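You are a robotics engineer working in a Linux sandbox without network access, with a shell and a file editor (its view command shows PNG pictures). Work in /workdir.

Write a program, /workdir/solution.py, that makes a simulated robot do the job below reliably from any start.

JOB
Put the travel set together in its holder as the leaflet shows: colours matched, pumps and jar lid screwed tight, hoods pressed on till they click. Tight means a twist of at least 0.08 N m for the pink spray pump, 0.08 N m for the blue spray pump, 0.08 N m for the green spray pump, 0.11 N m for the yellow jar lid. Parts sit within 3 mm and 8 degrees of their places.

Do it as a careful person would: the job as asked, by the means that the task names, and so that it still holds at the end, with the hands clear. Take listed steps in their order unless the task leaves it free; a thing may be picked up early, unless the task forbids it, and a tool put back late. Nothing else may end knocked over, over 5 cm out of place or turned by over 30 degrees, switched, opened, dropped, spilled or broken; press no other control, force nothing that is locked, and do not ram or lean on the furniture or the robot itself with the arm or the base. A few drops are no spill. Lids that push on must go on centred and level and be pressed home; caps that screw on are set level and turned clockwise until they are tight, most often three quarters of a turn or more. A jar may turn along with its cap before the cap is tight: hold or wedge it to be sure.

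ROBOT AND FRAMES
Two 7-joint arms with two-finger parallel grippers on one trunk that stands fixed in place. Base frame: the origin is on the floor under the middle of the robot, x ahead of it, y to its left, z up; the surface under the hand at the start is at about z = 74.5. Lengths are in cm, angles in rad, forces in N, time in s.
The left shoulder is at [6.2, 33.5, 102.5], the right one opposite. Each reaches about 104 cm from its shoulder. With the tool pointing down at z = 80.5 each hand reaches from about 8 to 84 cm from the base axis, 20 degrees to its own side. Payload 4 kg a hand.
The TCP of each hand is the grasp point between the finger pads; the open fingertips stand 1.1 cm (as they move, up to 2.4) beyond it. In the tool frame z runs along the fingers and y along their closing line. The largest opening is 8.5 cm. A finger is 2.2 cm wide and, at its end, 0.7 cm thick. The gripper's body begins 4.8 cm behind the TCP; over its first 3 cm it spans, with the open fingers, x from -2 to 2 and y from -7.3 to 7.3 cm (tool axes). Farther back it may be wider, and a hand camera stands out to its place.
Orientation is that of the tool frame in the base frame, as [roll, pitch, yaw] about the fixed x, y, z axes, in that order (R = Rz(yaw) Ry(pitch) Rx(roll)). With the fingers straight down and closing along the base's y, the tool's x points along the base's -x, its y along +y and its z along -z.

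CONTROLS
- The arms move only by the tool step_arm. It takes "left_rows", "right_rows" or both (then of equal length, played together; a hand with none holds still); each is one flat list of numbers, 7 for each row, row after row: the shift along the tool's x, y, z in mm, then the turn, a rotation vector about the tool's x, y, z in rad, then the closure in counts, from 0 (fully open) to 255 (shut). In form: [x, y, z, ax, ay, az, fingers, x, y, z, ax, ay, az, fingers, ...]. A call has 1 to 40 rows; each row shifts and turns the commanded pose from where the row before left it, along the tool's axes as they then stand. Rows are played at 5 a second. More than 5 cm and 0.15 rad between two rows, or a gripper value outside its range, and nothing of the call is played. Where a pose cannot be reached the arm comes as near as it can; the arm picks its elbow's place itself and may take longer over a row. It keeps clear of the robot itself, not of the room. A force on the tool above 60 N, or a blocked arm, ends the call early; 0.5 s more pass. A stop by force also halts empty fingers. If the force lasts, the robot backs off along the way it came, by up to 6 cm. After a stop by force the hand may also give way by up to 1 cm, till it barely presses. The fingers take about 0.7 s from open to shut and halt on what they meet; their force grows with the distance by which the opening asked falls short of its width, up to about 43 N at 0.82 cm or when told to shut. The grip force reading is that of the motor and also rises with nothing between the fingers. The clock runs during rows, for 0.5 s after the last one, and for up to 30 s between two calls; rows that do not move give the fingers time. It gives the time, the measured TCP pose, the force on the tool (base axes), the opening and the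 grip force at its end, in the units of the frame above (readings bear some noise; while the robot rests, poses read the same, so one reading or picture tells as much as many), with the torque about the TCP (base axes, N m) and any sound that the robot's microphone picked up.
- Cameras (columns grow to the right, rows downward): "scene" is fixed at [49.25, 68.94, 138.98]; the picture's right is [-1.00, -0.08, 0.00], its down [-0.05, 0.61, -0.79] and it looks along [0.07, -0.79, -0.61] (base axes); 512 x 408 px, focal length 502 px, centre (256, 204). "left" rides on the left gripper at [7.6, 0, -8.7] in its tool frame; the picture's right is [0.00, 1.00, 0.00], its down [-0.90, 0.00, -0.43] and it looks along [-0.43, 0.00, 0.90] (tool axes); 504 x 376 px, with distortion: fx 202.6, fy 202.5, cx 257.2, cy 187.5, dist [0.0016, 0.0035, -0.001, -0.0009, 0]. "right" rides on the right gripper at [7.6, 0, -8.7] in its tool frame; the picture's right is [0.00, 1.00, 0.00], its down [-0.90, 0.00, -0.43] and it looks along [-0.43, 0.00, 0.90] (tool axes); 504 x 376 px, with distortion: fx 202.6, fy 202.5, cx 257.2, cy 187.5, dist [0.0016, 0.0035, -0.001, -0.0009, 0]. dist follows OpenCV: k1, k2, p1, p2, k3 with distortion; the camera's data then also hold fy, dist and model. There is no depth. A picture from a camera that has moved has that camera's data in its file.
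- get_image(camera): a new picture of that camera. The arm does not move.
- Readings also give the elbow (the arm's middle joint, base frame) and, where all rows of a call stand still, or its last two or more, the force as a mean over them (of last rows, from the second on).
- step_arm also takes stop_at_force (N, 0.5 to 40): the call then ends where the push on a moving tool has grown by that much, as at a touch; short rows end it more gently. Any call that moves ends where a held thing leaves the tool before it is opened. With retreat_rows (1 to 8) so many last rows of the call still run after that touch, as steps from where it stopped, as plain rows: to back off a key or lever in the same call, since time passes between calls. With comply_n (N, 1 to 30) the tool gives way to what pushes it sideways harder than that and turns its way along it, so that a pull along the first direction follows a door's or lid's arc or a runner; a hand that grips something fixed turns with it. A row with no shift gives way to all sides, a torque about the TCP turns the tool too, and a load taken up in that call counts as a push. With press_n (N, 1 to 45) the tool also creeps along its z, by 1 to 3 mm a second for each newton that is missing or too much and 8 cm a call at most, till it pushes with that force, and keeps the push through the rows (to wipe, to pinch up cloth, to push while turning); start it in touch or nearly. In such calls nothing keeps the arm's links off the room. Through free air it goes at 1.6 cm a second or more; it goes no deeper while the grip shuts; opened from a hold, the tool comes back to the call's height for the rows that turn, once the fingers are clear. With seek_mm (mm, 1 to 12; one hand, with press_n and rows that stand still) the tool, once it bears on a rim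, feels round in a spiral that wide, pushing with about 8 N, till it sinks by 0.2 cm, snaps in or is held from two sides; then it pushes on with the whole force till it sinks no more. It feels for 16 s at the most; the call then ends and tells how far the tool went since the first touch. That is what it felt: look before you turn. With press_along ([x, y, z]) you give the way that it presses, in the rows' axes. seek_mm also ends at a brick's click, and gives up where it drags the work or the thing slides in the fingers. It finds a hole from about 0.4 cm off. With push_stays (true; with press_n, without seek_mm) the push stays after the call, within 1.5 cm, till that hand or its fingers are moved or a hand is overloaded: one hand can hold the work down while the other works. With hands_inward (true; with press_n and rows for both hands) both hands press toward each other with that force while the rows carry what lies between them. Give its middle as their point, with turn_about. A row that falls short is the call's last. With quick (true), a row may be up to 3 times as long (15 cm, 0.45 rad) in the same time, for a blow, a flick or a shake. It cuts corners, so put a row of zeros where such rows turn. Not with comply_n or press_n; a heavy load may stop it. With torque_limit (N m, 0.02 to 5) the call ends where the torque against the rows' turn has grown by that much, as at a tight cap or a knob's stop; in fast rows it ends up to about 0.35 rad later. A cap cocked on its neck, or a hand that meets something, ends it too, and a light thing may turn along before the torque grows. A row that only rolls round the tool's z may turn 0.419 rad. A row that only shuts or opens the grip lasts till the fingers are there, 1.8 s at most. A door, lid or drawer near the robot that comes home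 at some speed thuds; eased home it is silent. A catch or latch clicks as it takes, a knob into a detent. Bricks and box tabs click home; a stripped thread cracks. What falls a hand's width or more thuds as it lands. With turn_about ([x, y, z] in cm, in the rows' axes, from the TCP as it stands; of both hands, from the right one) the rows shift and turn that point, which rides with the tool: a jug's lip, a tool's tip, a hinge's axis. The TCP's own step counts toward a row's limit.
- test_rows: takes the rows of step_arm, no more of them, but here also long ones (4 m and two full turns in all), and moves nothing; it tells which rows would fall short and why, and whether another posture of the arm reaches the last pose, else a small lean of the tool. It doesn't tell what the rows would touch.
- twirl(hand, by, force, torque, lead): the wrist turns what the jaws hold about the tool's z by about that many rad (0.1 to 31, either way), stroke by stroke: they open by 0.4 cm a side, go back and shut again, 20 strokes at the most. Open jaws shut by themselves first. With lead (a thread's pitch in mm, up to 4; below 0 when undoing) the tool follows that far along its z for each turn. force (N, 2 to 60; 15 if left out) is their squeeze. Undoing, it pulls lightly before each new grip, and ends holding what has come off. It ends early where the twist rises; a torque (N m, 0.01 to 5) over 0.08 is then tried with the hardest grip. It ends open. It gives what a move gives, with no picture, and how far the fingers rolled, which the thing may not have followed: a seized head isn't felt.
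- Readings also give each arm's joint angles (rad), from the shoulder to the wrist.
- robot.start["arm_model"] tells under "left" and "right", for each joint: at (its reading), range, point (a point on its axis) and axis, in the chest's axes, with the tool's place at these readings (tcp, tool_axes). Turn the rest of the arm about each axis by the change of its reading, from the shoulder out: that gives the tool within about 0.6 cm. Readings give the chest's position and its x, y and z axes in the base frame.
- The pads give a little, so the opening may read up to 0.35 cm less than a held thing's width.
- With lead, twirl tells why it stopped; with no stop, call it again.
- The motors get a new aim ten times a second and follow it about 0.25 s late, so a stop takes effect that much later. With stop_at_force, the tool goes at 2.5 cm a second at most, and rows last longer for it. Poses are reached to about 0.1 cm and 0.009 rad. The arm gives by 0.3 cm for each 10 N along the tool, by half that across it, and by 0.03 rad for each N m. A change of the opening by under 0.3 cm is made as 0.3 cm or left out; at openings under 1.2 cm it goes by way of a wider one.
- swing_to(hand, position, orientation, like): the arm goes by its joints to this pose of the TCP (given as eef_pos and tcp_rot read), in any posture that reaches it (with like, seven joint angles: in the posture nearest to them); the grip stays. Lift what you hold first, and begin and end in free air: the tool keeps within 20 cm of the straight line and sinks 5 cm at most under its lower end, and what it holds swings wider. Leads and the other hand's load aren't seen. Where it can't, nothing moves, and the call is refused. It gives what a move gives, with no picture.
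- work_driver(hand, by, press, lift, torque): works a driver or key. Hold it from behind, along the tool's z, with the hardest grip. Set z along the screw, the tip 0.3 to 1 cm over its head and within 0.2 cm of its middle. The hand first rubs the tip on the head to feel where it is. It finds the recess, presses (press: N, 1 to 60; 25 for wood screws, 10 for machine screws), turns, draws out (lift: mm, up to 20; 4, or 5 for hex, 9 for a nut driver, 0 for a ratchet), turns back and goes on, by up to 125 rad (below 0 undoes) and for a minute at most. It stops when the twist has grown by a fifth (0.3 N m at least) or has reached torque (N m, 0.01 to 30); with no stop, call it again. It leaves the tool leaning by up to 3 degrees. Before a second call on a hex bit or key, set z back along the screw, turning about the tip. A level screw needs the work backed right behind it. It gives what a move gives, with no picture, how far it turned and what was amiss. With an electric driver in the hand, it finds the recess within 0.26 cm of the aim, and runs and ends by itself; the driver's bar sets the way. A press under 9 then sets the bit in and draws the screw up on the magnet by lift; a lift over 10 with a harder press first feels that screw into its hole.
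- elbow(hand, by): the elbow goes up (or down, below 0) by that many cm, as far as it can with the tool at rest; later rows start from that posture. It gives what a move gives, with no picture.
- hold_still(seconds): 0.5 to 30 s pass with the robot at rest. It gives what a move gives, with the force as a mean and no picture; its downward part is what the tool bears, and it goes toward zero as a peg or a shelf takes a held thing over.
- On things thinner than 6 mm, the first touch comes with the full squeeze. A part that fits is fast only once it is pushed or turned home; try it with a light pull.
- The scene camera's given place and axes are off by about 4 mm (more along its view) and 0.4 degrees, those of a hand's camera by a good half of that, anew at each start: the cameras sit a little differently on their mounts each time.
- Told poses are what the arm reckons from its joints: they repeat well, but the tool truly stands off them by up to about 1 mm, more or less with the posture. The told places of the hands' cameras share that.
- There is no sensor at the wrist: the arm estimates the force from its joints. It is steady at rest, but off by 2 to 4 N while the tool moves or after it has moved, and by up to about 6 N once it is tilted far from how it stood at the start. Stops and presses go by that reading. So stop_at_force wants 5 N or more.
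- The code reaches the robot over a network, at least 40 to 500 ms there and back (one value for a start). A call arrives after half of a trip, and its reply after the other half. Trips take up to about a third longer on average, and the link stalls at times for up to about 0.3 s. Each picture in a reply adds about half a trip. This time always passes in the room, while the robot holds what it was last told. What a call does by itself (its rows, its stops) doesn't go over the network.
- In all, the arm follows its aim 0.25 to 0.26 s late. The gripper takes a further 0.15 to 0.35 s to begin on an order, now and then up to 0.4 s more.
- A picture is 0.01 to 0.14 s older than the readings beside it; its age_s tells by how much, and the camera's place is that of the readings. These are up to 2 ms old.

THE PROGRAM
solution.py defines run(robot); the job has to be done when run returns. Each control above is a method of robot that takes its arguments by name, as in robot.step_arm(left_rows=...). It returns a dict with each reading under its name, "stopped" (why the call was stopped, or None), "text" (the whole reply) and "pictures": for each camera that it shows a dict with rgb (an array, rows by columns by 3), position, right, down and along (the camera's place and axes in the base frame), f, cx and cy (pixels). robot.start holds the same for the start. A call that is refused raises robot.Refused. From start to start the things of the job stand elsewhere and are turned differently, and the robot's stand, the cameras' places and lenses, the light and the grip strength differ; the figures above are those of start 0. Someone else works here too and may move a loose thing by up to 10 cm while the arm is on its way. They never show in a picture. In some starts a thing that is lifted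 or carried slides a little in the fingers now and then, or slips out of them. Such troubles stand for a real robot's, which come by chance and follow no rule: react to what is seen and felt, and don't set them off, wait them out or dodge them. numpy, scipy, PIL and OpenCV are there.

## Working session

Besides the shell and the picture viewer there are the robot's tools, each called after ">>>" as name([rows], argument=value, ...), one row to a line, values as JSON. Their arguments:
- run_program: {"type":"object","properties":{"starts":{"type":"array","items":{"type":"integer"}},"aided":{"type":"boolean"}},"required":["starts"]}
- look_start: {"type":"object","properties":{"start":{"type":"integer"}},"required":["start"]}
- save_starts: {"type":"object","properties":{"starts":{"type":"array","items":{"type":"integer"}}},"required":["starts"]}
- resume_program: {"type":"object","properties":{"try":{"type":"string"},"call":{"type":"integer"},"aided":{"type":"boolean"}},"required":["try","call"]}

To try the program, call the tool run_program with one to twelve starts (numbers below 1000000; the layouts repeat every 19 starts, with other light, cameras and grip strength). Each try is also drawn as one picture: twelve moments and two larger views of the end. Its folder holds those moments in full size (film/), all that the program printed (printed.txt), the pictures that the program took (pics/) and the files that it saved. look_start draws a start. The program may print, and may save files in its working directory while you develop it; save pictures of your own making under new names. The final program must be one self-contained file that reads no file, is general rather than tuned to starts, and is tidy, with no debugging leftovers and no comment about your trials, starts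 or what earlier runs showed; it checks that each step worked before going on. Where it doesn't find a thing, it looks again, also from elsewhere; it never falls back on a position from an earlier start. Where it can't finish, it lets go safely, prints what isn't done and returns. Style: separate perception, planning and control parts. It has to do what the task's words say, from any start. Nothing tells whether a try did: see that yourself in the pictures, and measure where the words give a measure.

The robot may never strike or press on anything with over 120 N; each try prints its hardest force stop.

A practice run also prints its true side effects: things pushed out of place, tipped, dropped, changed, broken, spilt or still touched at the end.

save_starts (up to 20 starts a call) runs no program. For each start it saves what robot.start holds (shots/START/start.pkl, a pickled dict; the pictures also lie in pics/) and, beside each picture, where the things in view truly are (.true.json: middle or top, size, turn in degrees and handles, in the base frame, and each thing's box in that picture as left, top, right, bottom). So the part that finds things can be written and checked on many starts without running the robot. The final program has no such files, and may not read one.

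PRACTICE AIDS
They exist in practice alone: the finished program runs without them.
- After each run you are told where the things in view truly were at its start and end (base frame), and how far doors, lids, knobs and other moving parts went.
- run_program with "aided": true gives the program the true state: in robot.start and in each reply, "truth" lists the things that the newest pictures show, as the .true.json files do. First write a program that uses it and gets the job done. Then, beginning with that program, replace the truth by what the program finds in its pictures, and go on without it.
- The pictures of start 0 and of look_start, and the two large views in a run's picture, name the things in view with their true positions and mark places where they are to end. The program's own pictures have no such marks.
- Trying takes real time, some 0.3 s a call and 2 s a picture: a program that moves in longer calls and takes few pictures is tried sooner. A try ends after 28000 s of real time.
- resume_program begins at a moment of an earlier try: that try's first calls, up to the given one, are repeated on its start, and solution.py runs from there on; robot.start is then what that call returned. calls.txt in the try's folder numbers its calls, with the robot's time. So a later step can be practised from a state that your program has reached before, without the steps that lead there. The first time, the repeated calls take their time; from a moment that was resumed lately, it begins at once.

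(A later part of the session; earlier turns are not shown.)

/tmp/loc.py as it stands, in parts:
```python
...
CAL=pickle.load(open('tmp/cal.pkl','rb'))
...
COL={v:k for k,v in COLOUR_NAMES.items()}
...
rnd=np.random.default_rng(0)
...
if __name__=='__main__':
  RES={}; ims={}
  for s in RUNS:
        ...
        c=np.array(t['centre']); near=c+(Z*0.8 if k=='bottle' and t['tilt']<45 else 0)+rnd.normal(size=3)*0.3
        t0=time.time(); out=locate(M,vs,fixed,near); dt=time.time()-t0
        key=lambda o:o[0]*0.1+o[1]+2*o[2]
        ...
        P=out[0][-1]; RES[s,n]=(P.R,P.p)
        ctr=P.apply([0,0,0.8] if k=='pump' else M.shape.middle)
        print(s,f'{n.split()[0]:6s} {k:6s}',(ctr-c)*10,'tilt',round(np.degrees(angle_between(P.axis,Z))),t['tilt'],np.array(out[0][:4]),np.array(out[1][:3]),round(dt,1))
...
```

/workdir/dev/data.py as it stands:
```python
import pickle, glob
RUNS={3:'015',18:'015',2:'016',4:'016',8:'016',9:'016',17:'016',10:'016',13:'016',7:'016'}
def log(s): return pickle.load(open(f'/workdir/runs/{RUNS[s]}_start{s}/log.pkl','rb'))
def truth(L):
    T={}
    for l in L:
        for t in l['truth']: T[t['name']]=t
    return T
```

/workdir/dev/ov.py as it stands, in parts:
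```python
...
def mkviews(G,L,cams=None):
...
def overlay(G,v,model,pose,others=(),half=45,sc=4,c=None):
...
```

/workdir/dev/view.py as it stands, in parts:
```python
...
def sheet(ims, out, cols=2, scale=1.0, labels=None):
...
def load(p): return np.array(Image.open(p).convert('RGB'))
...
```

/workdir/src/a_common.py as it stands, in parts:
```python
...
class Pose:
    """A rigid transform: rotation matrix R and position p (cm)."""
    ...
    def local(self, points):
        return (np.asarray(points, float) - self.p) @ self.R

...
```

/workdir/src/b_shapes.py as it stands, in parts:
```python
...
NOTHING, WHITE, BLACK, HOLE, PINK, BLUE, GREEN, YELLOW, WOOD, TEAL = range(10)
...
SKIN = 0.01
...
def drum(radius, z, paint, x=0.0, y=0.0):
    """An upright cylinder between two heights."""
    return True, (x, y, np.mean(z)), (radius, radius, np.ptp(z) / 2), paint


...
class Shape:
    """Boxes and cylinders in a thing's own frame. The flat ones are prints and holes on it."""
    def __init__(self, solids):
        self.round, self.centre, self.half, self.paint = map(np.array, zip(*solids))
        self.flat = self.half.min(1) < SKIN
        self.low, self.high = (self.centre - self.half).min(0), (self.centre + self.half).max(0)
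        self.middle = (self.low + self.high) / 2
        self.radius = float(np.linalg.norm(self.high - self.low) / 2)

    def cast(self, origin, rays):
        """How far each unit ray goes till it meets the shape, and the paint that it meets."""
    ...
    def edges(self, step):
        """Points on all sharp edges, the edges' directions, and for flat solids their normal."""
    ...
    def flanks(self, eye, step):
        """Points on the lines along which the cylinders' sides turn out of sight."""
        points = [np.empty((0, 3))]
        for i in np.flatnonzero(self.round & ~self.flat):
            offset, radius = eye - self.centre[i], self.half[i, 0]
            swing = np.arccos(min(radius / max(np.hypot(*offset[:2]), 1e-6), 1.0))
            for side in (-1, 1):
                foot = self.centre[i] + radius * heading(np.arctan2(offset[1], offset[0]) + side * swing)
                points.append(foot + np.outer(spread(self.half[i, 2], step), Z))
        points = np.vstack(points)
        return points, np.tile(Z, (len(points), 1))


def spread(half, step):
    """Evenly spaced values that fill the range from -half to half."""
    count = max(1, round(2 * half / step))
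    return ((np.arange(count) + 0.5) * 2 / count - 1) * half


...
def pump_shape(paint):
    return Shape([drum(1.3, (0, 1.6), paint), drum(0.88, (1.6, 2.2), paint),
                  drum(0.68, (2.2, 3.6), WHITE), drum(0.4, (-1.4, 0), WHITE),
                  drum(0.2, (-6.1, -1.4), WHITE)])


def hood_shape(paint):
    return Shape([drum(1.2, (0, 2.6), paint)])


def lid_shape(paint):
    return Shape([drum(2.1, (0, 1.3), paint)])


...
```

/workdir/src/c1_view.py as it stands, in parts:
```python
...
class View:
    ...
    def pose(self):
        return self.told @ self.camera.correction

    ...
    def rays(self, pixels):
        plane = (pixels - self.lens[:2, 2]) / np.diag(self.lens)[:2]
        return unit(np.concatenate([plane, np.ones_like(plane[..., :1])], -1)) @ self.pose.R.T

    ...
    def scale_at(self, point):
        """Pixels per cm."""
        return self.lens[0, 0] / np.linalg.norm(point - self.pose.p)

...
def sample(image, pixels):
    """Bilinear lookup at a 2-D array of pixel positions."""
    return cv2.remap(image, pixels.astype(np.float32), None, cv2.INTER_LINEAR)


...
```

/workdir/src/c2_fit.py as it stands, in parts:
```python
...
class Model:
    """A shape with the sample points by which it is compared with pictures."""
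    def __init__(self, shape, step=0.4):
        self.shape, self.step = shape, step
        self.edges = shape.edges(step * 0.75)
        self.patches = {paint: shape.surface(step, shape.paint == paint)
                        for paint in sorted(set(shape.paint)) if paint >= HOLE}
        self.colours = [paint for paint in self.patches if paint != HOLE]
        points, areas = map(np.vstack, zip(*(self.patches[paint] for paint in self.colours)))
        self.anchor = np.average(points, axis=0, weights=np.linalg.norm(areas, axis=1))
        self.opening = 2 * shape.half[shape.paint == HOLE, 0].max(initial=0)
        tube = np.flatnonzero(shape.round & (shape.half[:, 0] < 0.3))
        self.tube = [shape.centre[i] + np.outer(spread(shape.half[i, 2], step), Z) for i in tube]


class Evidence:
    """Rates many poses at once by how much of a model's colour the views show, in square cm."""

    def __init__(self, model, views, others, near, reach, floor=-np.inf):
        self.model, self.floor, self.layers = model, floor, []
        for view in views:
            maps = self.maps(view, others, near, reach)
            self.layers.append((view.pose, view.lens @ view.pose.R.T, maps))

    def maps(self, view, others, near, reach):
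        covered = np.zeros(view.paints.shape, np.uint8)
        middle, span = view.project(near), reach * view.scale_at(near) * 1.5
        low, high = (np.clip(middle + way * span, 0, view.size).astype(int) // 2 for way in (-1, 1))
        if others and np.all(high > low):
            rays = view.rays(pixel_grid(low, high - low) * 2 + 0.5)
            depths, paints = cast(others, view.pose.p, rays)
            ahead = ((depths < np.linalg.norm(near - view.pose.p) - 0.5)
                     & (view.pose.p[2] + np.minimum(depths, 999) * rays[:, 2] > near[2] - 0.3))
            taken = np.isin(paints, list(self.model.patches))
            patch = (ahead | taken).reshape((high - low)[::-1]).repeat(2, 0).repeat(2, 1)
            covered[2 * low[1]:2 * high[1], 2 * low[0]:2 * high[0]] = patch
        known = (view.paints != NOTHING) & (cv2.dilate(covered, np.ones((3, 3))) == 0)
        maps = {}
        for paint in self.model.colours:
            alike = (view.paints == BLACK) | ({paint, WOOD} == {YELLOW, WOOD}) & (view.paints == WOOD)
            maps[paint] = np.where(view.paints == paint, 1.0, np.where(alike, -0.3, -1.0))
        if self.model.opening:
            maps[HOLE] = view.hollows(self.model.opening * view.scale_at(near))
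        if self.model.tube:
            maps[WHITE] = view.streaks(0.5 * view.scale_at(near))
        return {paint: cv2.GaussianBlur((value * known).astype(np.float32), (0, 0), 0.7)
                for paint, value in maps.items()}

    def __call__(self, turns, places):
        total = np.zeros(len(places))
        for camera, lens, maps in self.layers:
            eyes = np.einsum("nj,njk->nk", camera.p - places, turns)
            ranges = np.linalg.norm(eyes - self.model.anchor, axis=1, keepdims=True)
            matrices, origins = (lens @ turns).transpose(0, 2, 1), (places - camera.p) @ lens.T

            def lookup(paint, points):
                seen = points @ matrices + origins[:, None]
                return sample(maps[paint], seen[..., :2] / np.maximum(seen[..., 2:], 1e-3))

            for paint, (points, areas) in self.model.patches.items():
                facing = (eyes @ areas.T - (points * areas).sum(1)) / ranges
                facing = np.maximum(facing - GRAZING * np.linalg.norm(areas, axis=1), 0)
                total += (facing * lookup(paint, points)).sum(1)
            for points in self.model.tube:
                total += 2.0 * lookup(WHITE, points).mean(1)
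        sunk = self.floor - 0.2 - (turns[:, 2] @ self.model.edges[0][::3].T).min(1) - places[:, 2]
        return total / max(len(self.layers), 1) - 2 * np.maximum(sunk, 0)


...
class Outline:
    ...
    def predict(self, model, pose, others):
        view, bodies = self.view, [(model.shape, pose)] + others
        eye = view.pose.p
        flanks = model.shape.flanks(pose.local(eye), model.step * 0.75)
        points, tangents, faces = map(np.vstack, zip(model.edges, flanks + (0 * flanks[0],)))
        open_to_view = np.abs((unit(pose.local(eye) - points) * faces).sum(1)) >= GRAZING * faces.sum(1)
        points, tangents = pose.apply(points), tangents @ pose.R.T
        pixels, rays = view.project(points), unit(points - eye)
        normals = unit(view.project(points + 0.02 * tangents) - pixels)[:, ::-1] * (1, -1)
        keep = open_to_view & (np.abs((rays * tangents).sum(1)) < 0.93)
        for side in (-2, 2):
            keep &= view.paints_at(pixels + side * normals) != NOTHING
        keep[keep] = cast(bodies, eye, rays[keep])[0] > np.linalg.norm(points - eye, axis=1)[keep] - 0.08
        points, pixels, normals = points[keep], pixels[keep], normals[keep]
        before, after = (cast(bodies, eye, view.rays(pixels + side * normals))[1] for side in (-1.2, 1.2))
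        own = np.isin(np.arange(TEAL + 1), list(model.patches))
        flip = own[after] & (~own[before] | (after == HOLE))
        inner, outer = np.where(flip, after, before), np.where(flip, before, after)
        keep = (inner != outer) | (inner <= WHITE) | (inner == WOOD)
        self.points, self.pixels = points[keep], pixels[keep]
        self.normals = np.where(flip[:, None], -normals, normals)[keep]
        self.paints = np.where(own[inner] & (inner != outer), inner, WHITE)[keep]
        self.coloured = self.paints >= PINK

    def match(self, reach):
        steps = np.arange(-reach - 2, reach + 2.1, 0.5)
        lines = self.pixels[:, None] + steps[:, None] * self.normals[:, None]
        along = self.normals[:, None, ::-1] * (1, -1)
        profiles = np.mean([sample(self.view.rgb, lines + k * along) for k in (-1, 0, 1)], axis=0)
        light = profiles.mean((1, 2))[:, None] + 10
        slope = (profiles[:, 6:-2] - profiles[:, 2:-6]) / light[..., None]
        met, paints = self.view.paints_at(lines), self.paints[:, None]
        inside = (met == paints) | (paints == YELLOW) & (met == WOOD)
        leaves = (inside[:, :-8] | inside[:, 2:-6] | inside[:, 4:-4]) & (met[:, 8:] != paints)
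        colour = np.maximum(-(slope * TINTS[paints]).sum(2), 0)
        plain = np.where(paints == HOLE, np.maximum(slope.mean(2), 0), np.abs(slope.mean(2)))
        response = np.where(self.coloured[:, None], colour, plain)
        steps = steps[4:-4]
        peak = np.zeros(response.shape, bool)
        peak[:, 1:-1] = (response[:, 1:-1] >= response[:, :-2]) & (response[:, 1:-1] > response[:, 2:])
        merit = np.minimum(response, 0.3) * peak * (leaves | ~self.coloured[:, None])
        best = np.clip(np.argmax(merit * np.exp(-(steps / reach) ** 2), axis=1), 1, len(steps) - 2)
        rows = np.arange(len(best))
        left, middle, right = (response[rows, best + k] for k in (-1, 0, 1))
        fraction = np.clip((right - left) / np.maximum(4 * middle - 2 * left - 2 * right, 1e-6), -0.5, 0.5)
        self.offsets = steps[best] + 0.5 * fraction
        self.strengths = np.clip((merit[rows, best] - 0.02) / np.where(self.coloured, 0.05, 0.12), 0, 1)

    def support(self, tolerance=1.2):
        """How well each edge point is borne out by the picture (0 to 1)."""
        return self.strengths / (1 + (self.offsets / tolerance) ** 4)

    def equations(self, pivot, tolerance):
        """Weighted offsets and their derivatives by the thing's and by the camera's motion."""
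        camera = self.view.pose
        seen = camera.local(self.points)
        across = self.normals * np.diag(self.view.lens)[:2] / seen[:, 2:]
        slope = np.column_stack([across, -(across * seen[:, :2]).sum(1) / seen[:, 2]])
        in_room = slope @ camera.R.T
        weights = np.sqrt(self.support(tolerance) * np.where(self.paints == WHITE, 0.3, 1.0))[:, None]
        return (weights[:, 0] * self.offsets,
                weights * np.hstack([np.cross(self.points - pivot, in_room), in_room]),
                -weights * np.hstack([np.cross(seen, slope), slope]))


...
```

View /workdir/tmp/pump.png

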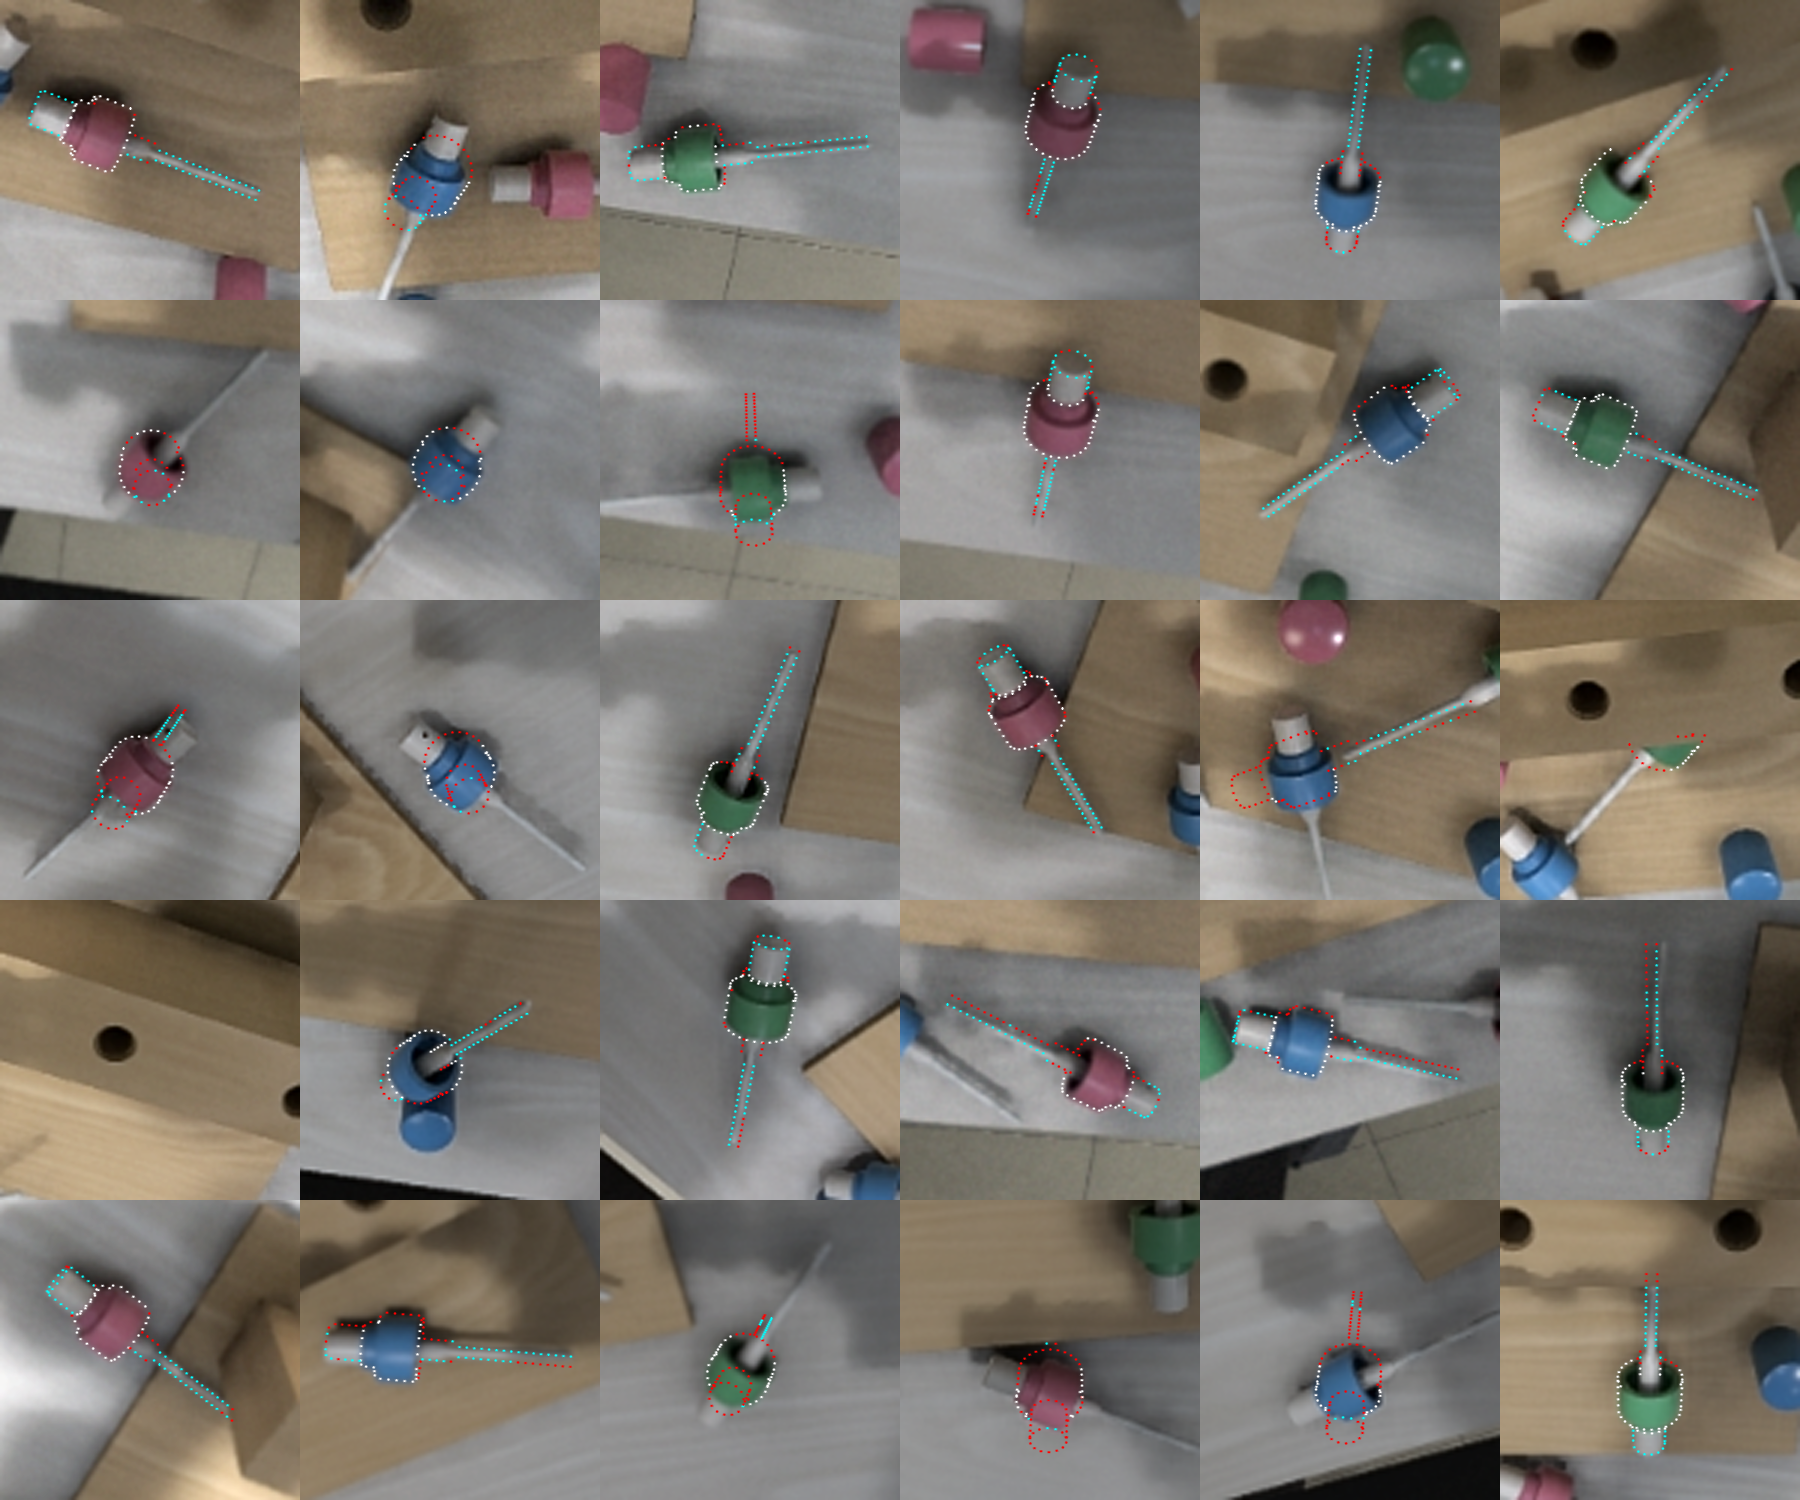

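```bash
cd /workdir && python3 - <<'E'
p='/workdir/src/b_shapes.py'; s=open(p).read()
s=s.replace("        self.flat = self.half.min(1) < SKIN\n","        self.flat = self.half.min(1) < SKIN\n        self.thin = self.round & (self.half[:, 0] < 0.3)\n")
s=s.replace("self.round & ~self.flat):\n            offset","self.round & ~self.flat & ~self.thin):\n            offset")
s=s.replace("return Shape([drum(1.2, (0, 2.6), paint)])","return Shape([drum(1.17, (0, 2.35), paint), drum(1.0, (2.35, 2.6), paint)])")
s=s.replace("return Shape([drum(2.1, (0, 1.3), paint)])","return Shape([drum(2.07, (0, 1.3), paint)])")
s=s.replace("drum(1.3, (0, 1.6), paint), drum(0.88, (1.6, 2.2), paint)","drum(1.27, (0, 1.55), paint), drum(0.86, (1.55, 2.2), paint)").replace("drum(0.68, (2.2, 3.6), WHITE), drum(0.4,","drum(0.65, (2.2, 3.6), WHITE), drum(0.37,")
open(p,'w').write(s)
p='/workdir/src/c2_fit.py'; s=open(p).read()
a=s.index("        tube = np.flatnonzero"); b=s.index("class Evidence")
s=s[:a]+'''        self.tube = np.array([shape.centre[i] + Z * level for i in np.flatnonzero(shape.thin)
                              for level in spread(shape.half[i, 2], step / 2)]).reshape(-1, 3)
        self.hull = np.vstack([self.edges[0][::3], self.tube - 0.1 * Z])


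'''+s[b:]
s=s.replace("        if self.model.tube:\n","        if len(self.model.tube):\n")
s=s.replace('''            for points in self.model.tube:
                total += 2.0 * lookup(WHITE, points).mean(1)''','''            if len(self.model.tube):
                total += 2.0 * lookup(WHITE, self.model.tube).mean(1)''')
s=s.replace("self.model.edges[0][::3].T","self.model.hull.T")
a=s.index("        flanks = model"); b=s.index("        open_to_view")
s=s[:a]+'''        upright = np.vstack([model.shape.flanks(pose.local(eye), model.step * 0.75), model.tube])
        points, tangents, faces = map(np.vstack, zip(model.edges, (upright, 0 * upright + Z, 0 * upright)))
        tube = np.arange(len(points)) >= len(points) - len(model.tube)
'''+s[b:]
s=s.replace('''        keep[keep] = cast(bodies, eye, rays[keep])[0] > np.linalg.norm(points - eye, axis=1)[keep] - 0.08
        points, pixels, normals = points[keep], pixels[keep], normals[keep]
''','''        ranges = np.linalg.norm(points - eye, axis=1) - np.where(tube, 0.6, 0.08)
        keep[keep] = cast(bodies, eye, rays[keep])[0] > ranges[keep]
        points, pixels, normals, tube = points[keep], pixels[keep], normals[keep], tube[keep]
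''')
s=s.replace("self.points, self.pixels = points[keep], pixels[keep]","self.points, self.pixels, self.tube = points[keep], pixels[keep], tube[keep]")
s=s.replace("np.where(own[inner] & (inner != outer), inner, WHITE)[keep]","np.where(own[inner] & (inner != outer) & ~tube, inner, WHITE)[keep]")
s=s.replace('''        response = np.where(self.coloured[:, None], colour, plain)
''','''        response = np.where(self.coloured[:, None], colour, plain)
        if self.tube.any():
            response[self.tube] = self.ridges(lines[self.tube, 4:-4], self.normals[self.tube])
''')
s=s.replace('''    def support(self''','''    def ridges(self, lines, normals):
        """How much the picture along each line is brighter or darker than on both sides of it."""
        width = 1.2 + 0.22 * self.view.scale_at(self.points[self.tube].mean(0))
        along = normals[:, None, ::-1] * (1, -1)
        left, middle, right = (
            np.log(np.mean([sample(self.view.rgb, lines + side * width * normals[:, None] + k * along)
                            for k in (-2, -1, 0, 1, 2)], axis=0)[..., 1:].mean(2) + 15) for side in (-1, 0, 1))
        contrast = middle - (left + right) / 2
        return np.maximum(np.maximum(contrast, -0.6 * contrast) - 0.3 * np.abs(left - right), 0)

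    def support(self''')
s=s.replace("np.where(self.paints == WHITE, 0.3, 1.0)","np.where((self.paints == WHITE) & ~self.tube, 0.3, 1.0)")
open(p,'w').write(s)
p='/workdir/src/b_shapes.py'; s=open(p).read()
s=s.replace('''        points = np.vstack(points)
        return points, np.tile(Z, (len(points), 1))''','''        return np.vstack(points)''')
open(p,'w').write(s)
E
sed -i "s/ctr=P.apply(\[0,0,0.8\] if k=='pump' else M.shape.middle)/ctr=P.apply(M.shape.middle)/" /tmp/loc.py
cat >> /tmp/loc.py <<'E'
E
python3 - <<'E'
s=open('/tmp/loc.py').read()
s=s.replace("        t0=time.time(); out","        if k=='pump': near=SEED[s,n]+rnd.normal(size=3)*0.3\n        t0=time.time(); out")
s=s.replace("  RES={}; ims={}","  RES={}; ims={}; SEED=pickle.load(open('tmp/seed.pkl','rb'))")
open('/tmp/loc.py','w').write(s)
import pickle,numpy as np
R=pickle.load(open('/workdir/tmp/res.pkl','rb'))
pickle.dump({k:p+Rm@[0,0,0.9] for k,(Rm,p) in R.items()},open('/workdir/tmp/seed.pkl','wb'))
E
python3 /tmp/loc.py > tmp/o.txt; grep -E "pump" tmp/o.txt | sort -k3,3 -s | sed 's/\[ */[/g; s/  */ /g' | cut -c1-110 | paste - - | expand -t 90
cat > /tmp/b.py <<'E'
exec(open('/tmp/loc.py').read().split("if __name__")[0])
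RES=pickle.load(open('tmp/res.pkl','rb')); ims=[];lab=[]
for s,c in((3,'pink'),(3,'blue'),(18,'pink'),(4,'pink'),(2,'green'),(9,'green'),(10,'green'),(10,'pink'),(13,'blue'),(8,'green')):
    n=c+' pump hood'
    L=log(s); T=truth(L); V,cams=mkviews(G,[l for l in L if l['tag']==n])
    for h in cams: cams[h].correction=Pose(*CAL[s,h])
    for v in V: ims.append(overlay(G,v,Model(hood_shape(COL[c])),Pose(*RES[s,n]),half=24,sc=5)); lab.append(s)
sheet(ims,'tmp/a.png',cols=6,labels=lab)
E
python3 /tmp/b.py
```

```text
3 pink pump [0.04 -0.1 0.46] tilt 92 90 [4.34 0.82 0.9 133. ] [2.81 0.49 0.35] 0.2        3 blue pump [-0.36 -0.86 0.57] tilt 92 90 [4.02 0.65 0.89 139. ] [1.56 0.51 0.19] 0.2
18 pink pump [1.76 -1.87 -1.01] tilt 72 75 [2.92 0.83 0.62 132. ] [1.97 0.45 0.2 ] 0.2    18 blue pump [0.51 -1.62 0.62] tilt 92 90 [3.97 0.77 0.75 125. ] [2.23 0.5 0.16] 0.2
2 pink pump [-0.09 -1.71 0.87] tilt 92 90 [2.98 0.79 0.76 127. ] [0.76 0.59 0.16] 0.2     2 blue pump [0.46 -1.75 0.62] tilt 92 90 [3.17 0.81 0.68 116. ] [2.17 0.43 0.22] 0.2
4 pink pump [-1.57 0.73 1.05] tilt 77 75 [2.83 0.8 0.72 117. ] [2.01 0.48 0.17] 0.2       4 blue pump [-0.59 0.72 0.66] tilt 92 90 [3.57 0.79 0.81 132. ] [1.21 0.63 0.15] 0.2
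8 pink pump [0.72 -3.01 -2.84] tilt 84 90 [3.03 0.79 0.49 143. ] [2.05 0.52 0.21] 0.2     8 blue pump [0.11 -1.29 1.43] tilt 93 90 [3.01 0.77 0.78 134. ] [2.11 0.52 0.17] 0.2
9 pink pump [0.59 1.42 0.48] tilt 92 90 [4.25 0.84 0.86 142. ] [1.31 0.54 0.19] 0.2       9 blue pump [37.04 -3.3 1.78] tilt 90 90 [3.58 0.35 0.62 130. ] [1.86 0.41 0.11] 0.2
17 pink pump [-0.25 -0.85 -0.32] tilt 91 90 [2.91 0.84 0.87 102. ] [1.57 0.58 0.27] 0.2   17 blue pump [-19.63 0.82 -3.36] tilt 111 117 [3.18 0.17 0.42 140. ] [0.72 0.15 0.28] 0.2
10 pink pump [-4.1 1.4 4.19] tilt 102 90 [2.63 0.64 0.34 137. ] [1.27 0.53 0.24] 0.2      10 blue pump [-0.94 2.14 -1.81] tilt 88 90 [3.26 0.78 0.68 141. ] [2.32 0.51 0.34] 0.2
13 pink pump [0.76 0.78 1.42] tilt 93 90 [3.89 0.83 0.74 118. ] [1.73 0.6 0.22] 0.2       13 blue pump [0.35 1.22 1.23] tilt 93 90 [3.5 0.65 0.82 142. ] [1.69 0.5 0.19] 0.2
7 pink pump [-1.27 0.74 1.19] tilt 90 88 [2.89 0.85 0.73 135. ] [1.57 0.59 0.34] 0.2      7 blue pump [-1.38 -0.6 0.87] tilt 92 90 [2.87 0.71 0.67 139. ] [2.18 0.5 0.13] 0.2
3 green pump [-0.03 -1.56 0.95] tilt 93 90 [2.91 0.76 0.74 135. ] [-1.03 0.63 0.23] 0.2   18 green pump [0.55 -2.05 0.35] tilt 92 90 [4.1 0.68 0.83 130. ] [1.84 0.46 0.16] 0.2
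2 green pump [0.2 -0.69 0.87] tilt 93 90 [2.87 0.78 0.7 140. ] [1.96 0.41 0.2 ] 0.2       4 green pump [-0.94 0.76 0.77] tilt 92 90 [3.52 0.83 0.75 135. ] [0.98 0.6 0.21] 0.2
8 green pump [-0.73 -2. -3.16] tilt 85 90 [3.53 0.72 0.6 139. ] [1.98 0.45 0.28] 0.2      9 green pump [1.24 0.46 0.3 ] tilt 92 90 [3.49 0.78 0.89 100. ] [1.3 0.54 0.28] 0.2
17 green pump [-1.21 0.64 -1.61] tilt 87 90 [2.63 0.68 0.41 136. ] [1.82 0.44 0.25] 0.2   10 green pump [-1.65 -0.09 -5.21] tilt 81 88 [2.58 0.67 0.54 132. ] [1.09 0.53 0.23] 0.2
13 green pump [1.86 0.27 1.27] tilt 93 90 [2.39 0.66 0.61 126. ] [1.73 0.49 0.11] 0.2     7 green pump [-0.71 0.59 1.23] tilt 92 90 [4.02 0.85 0.85 139. ] [2.24 0.52 0.19] 0.2
```

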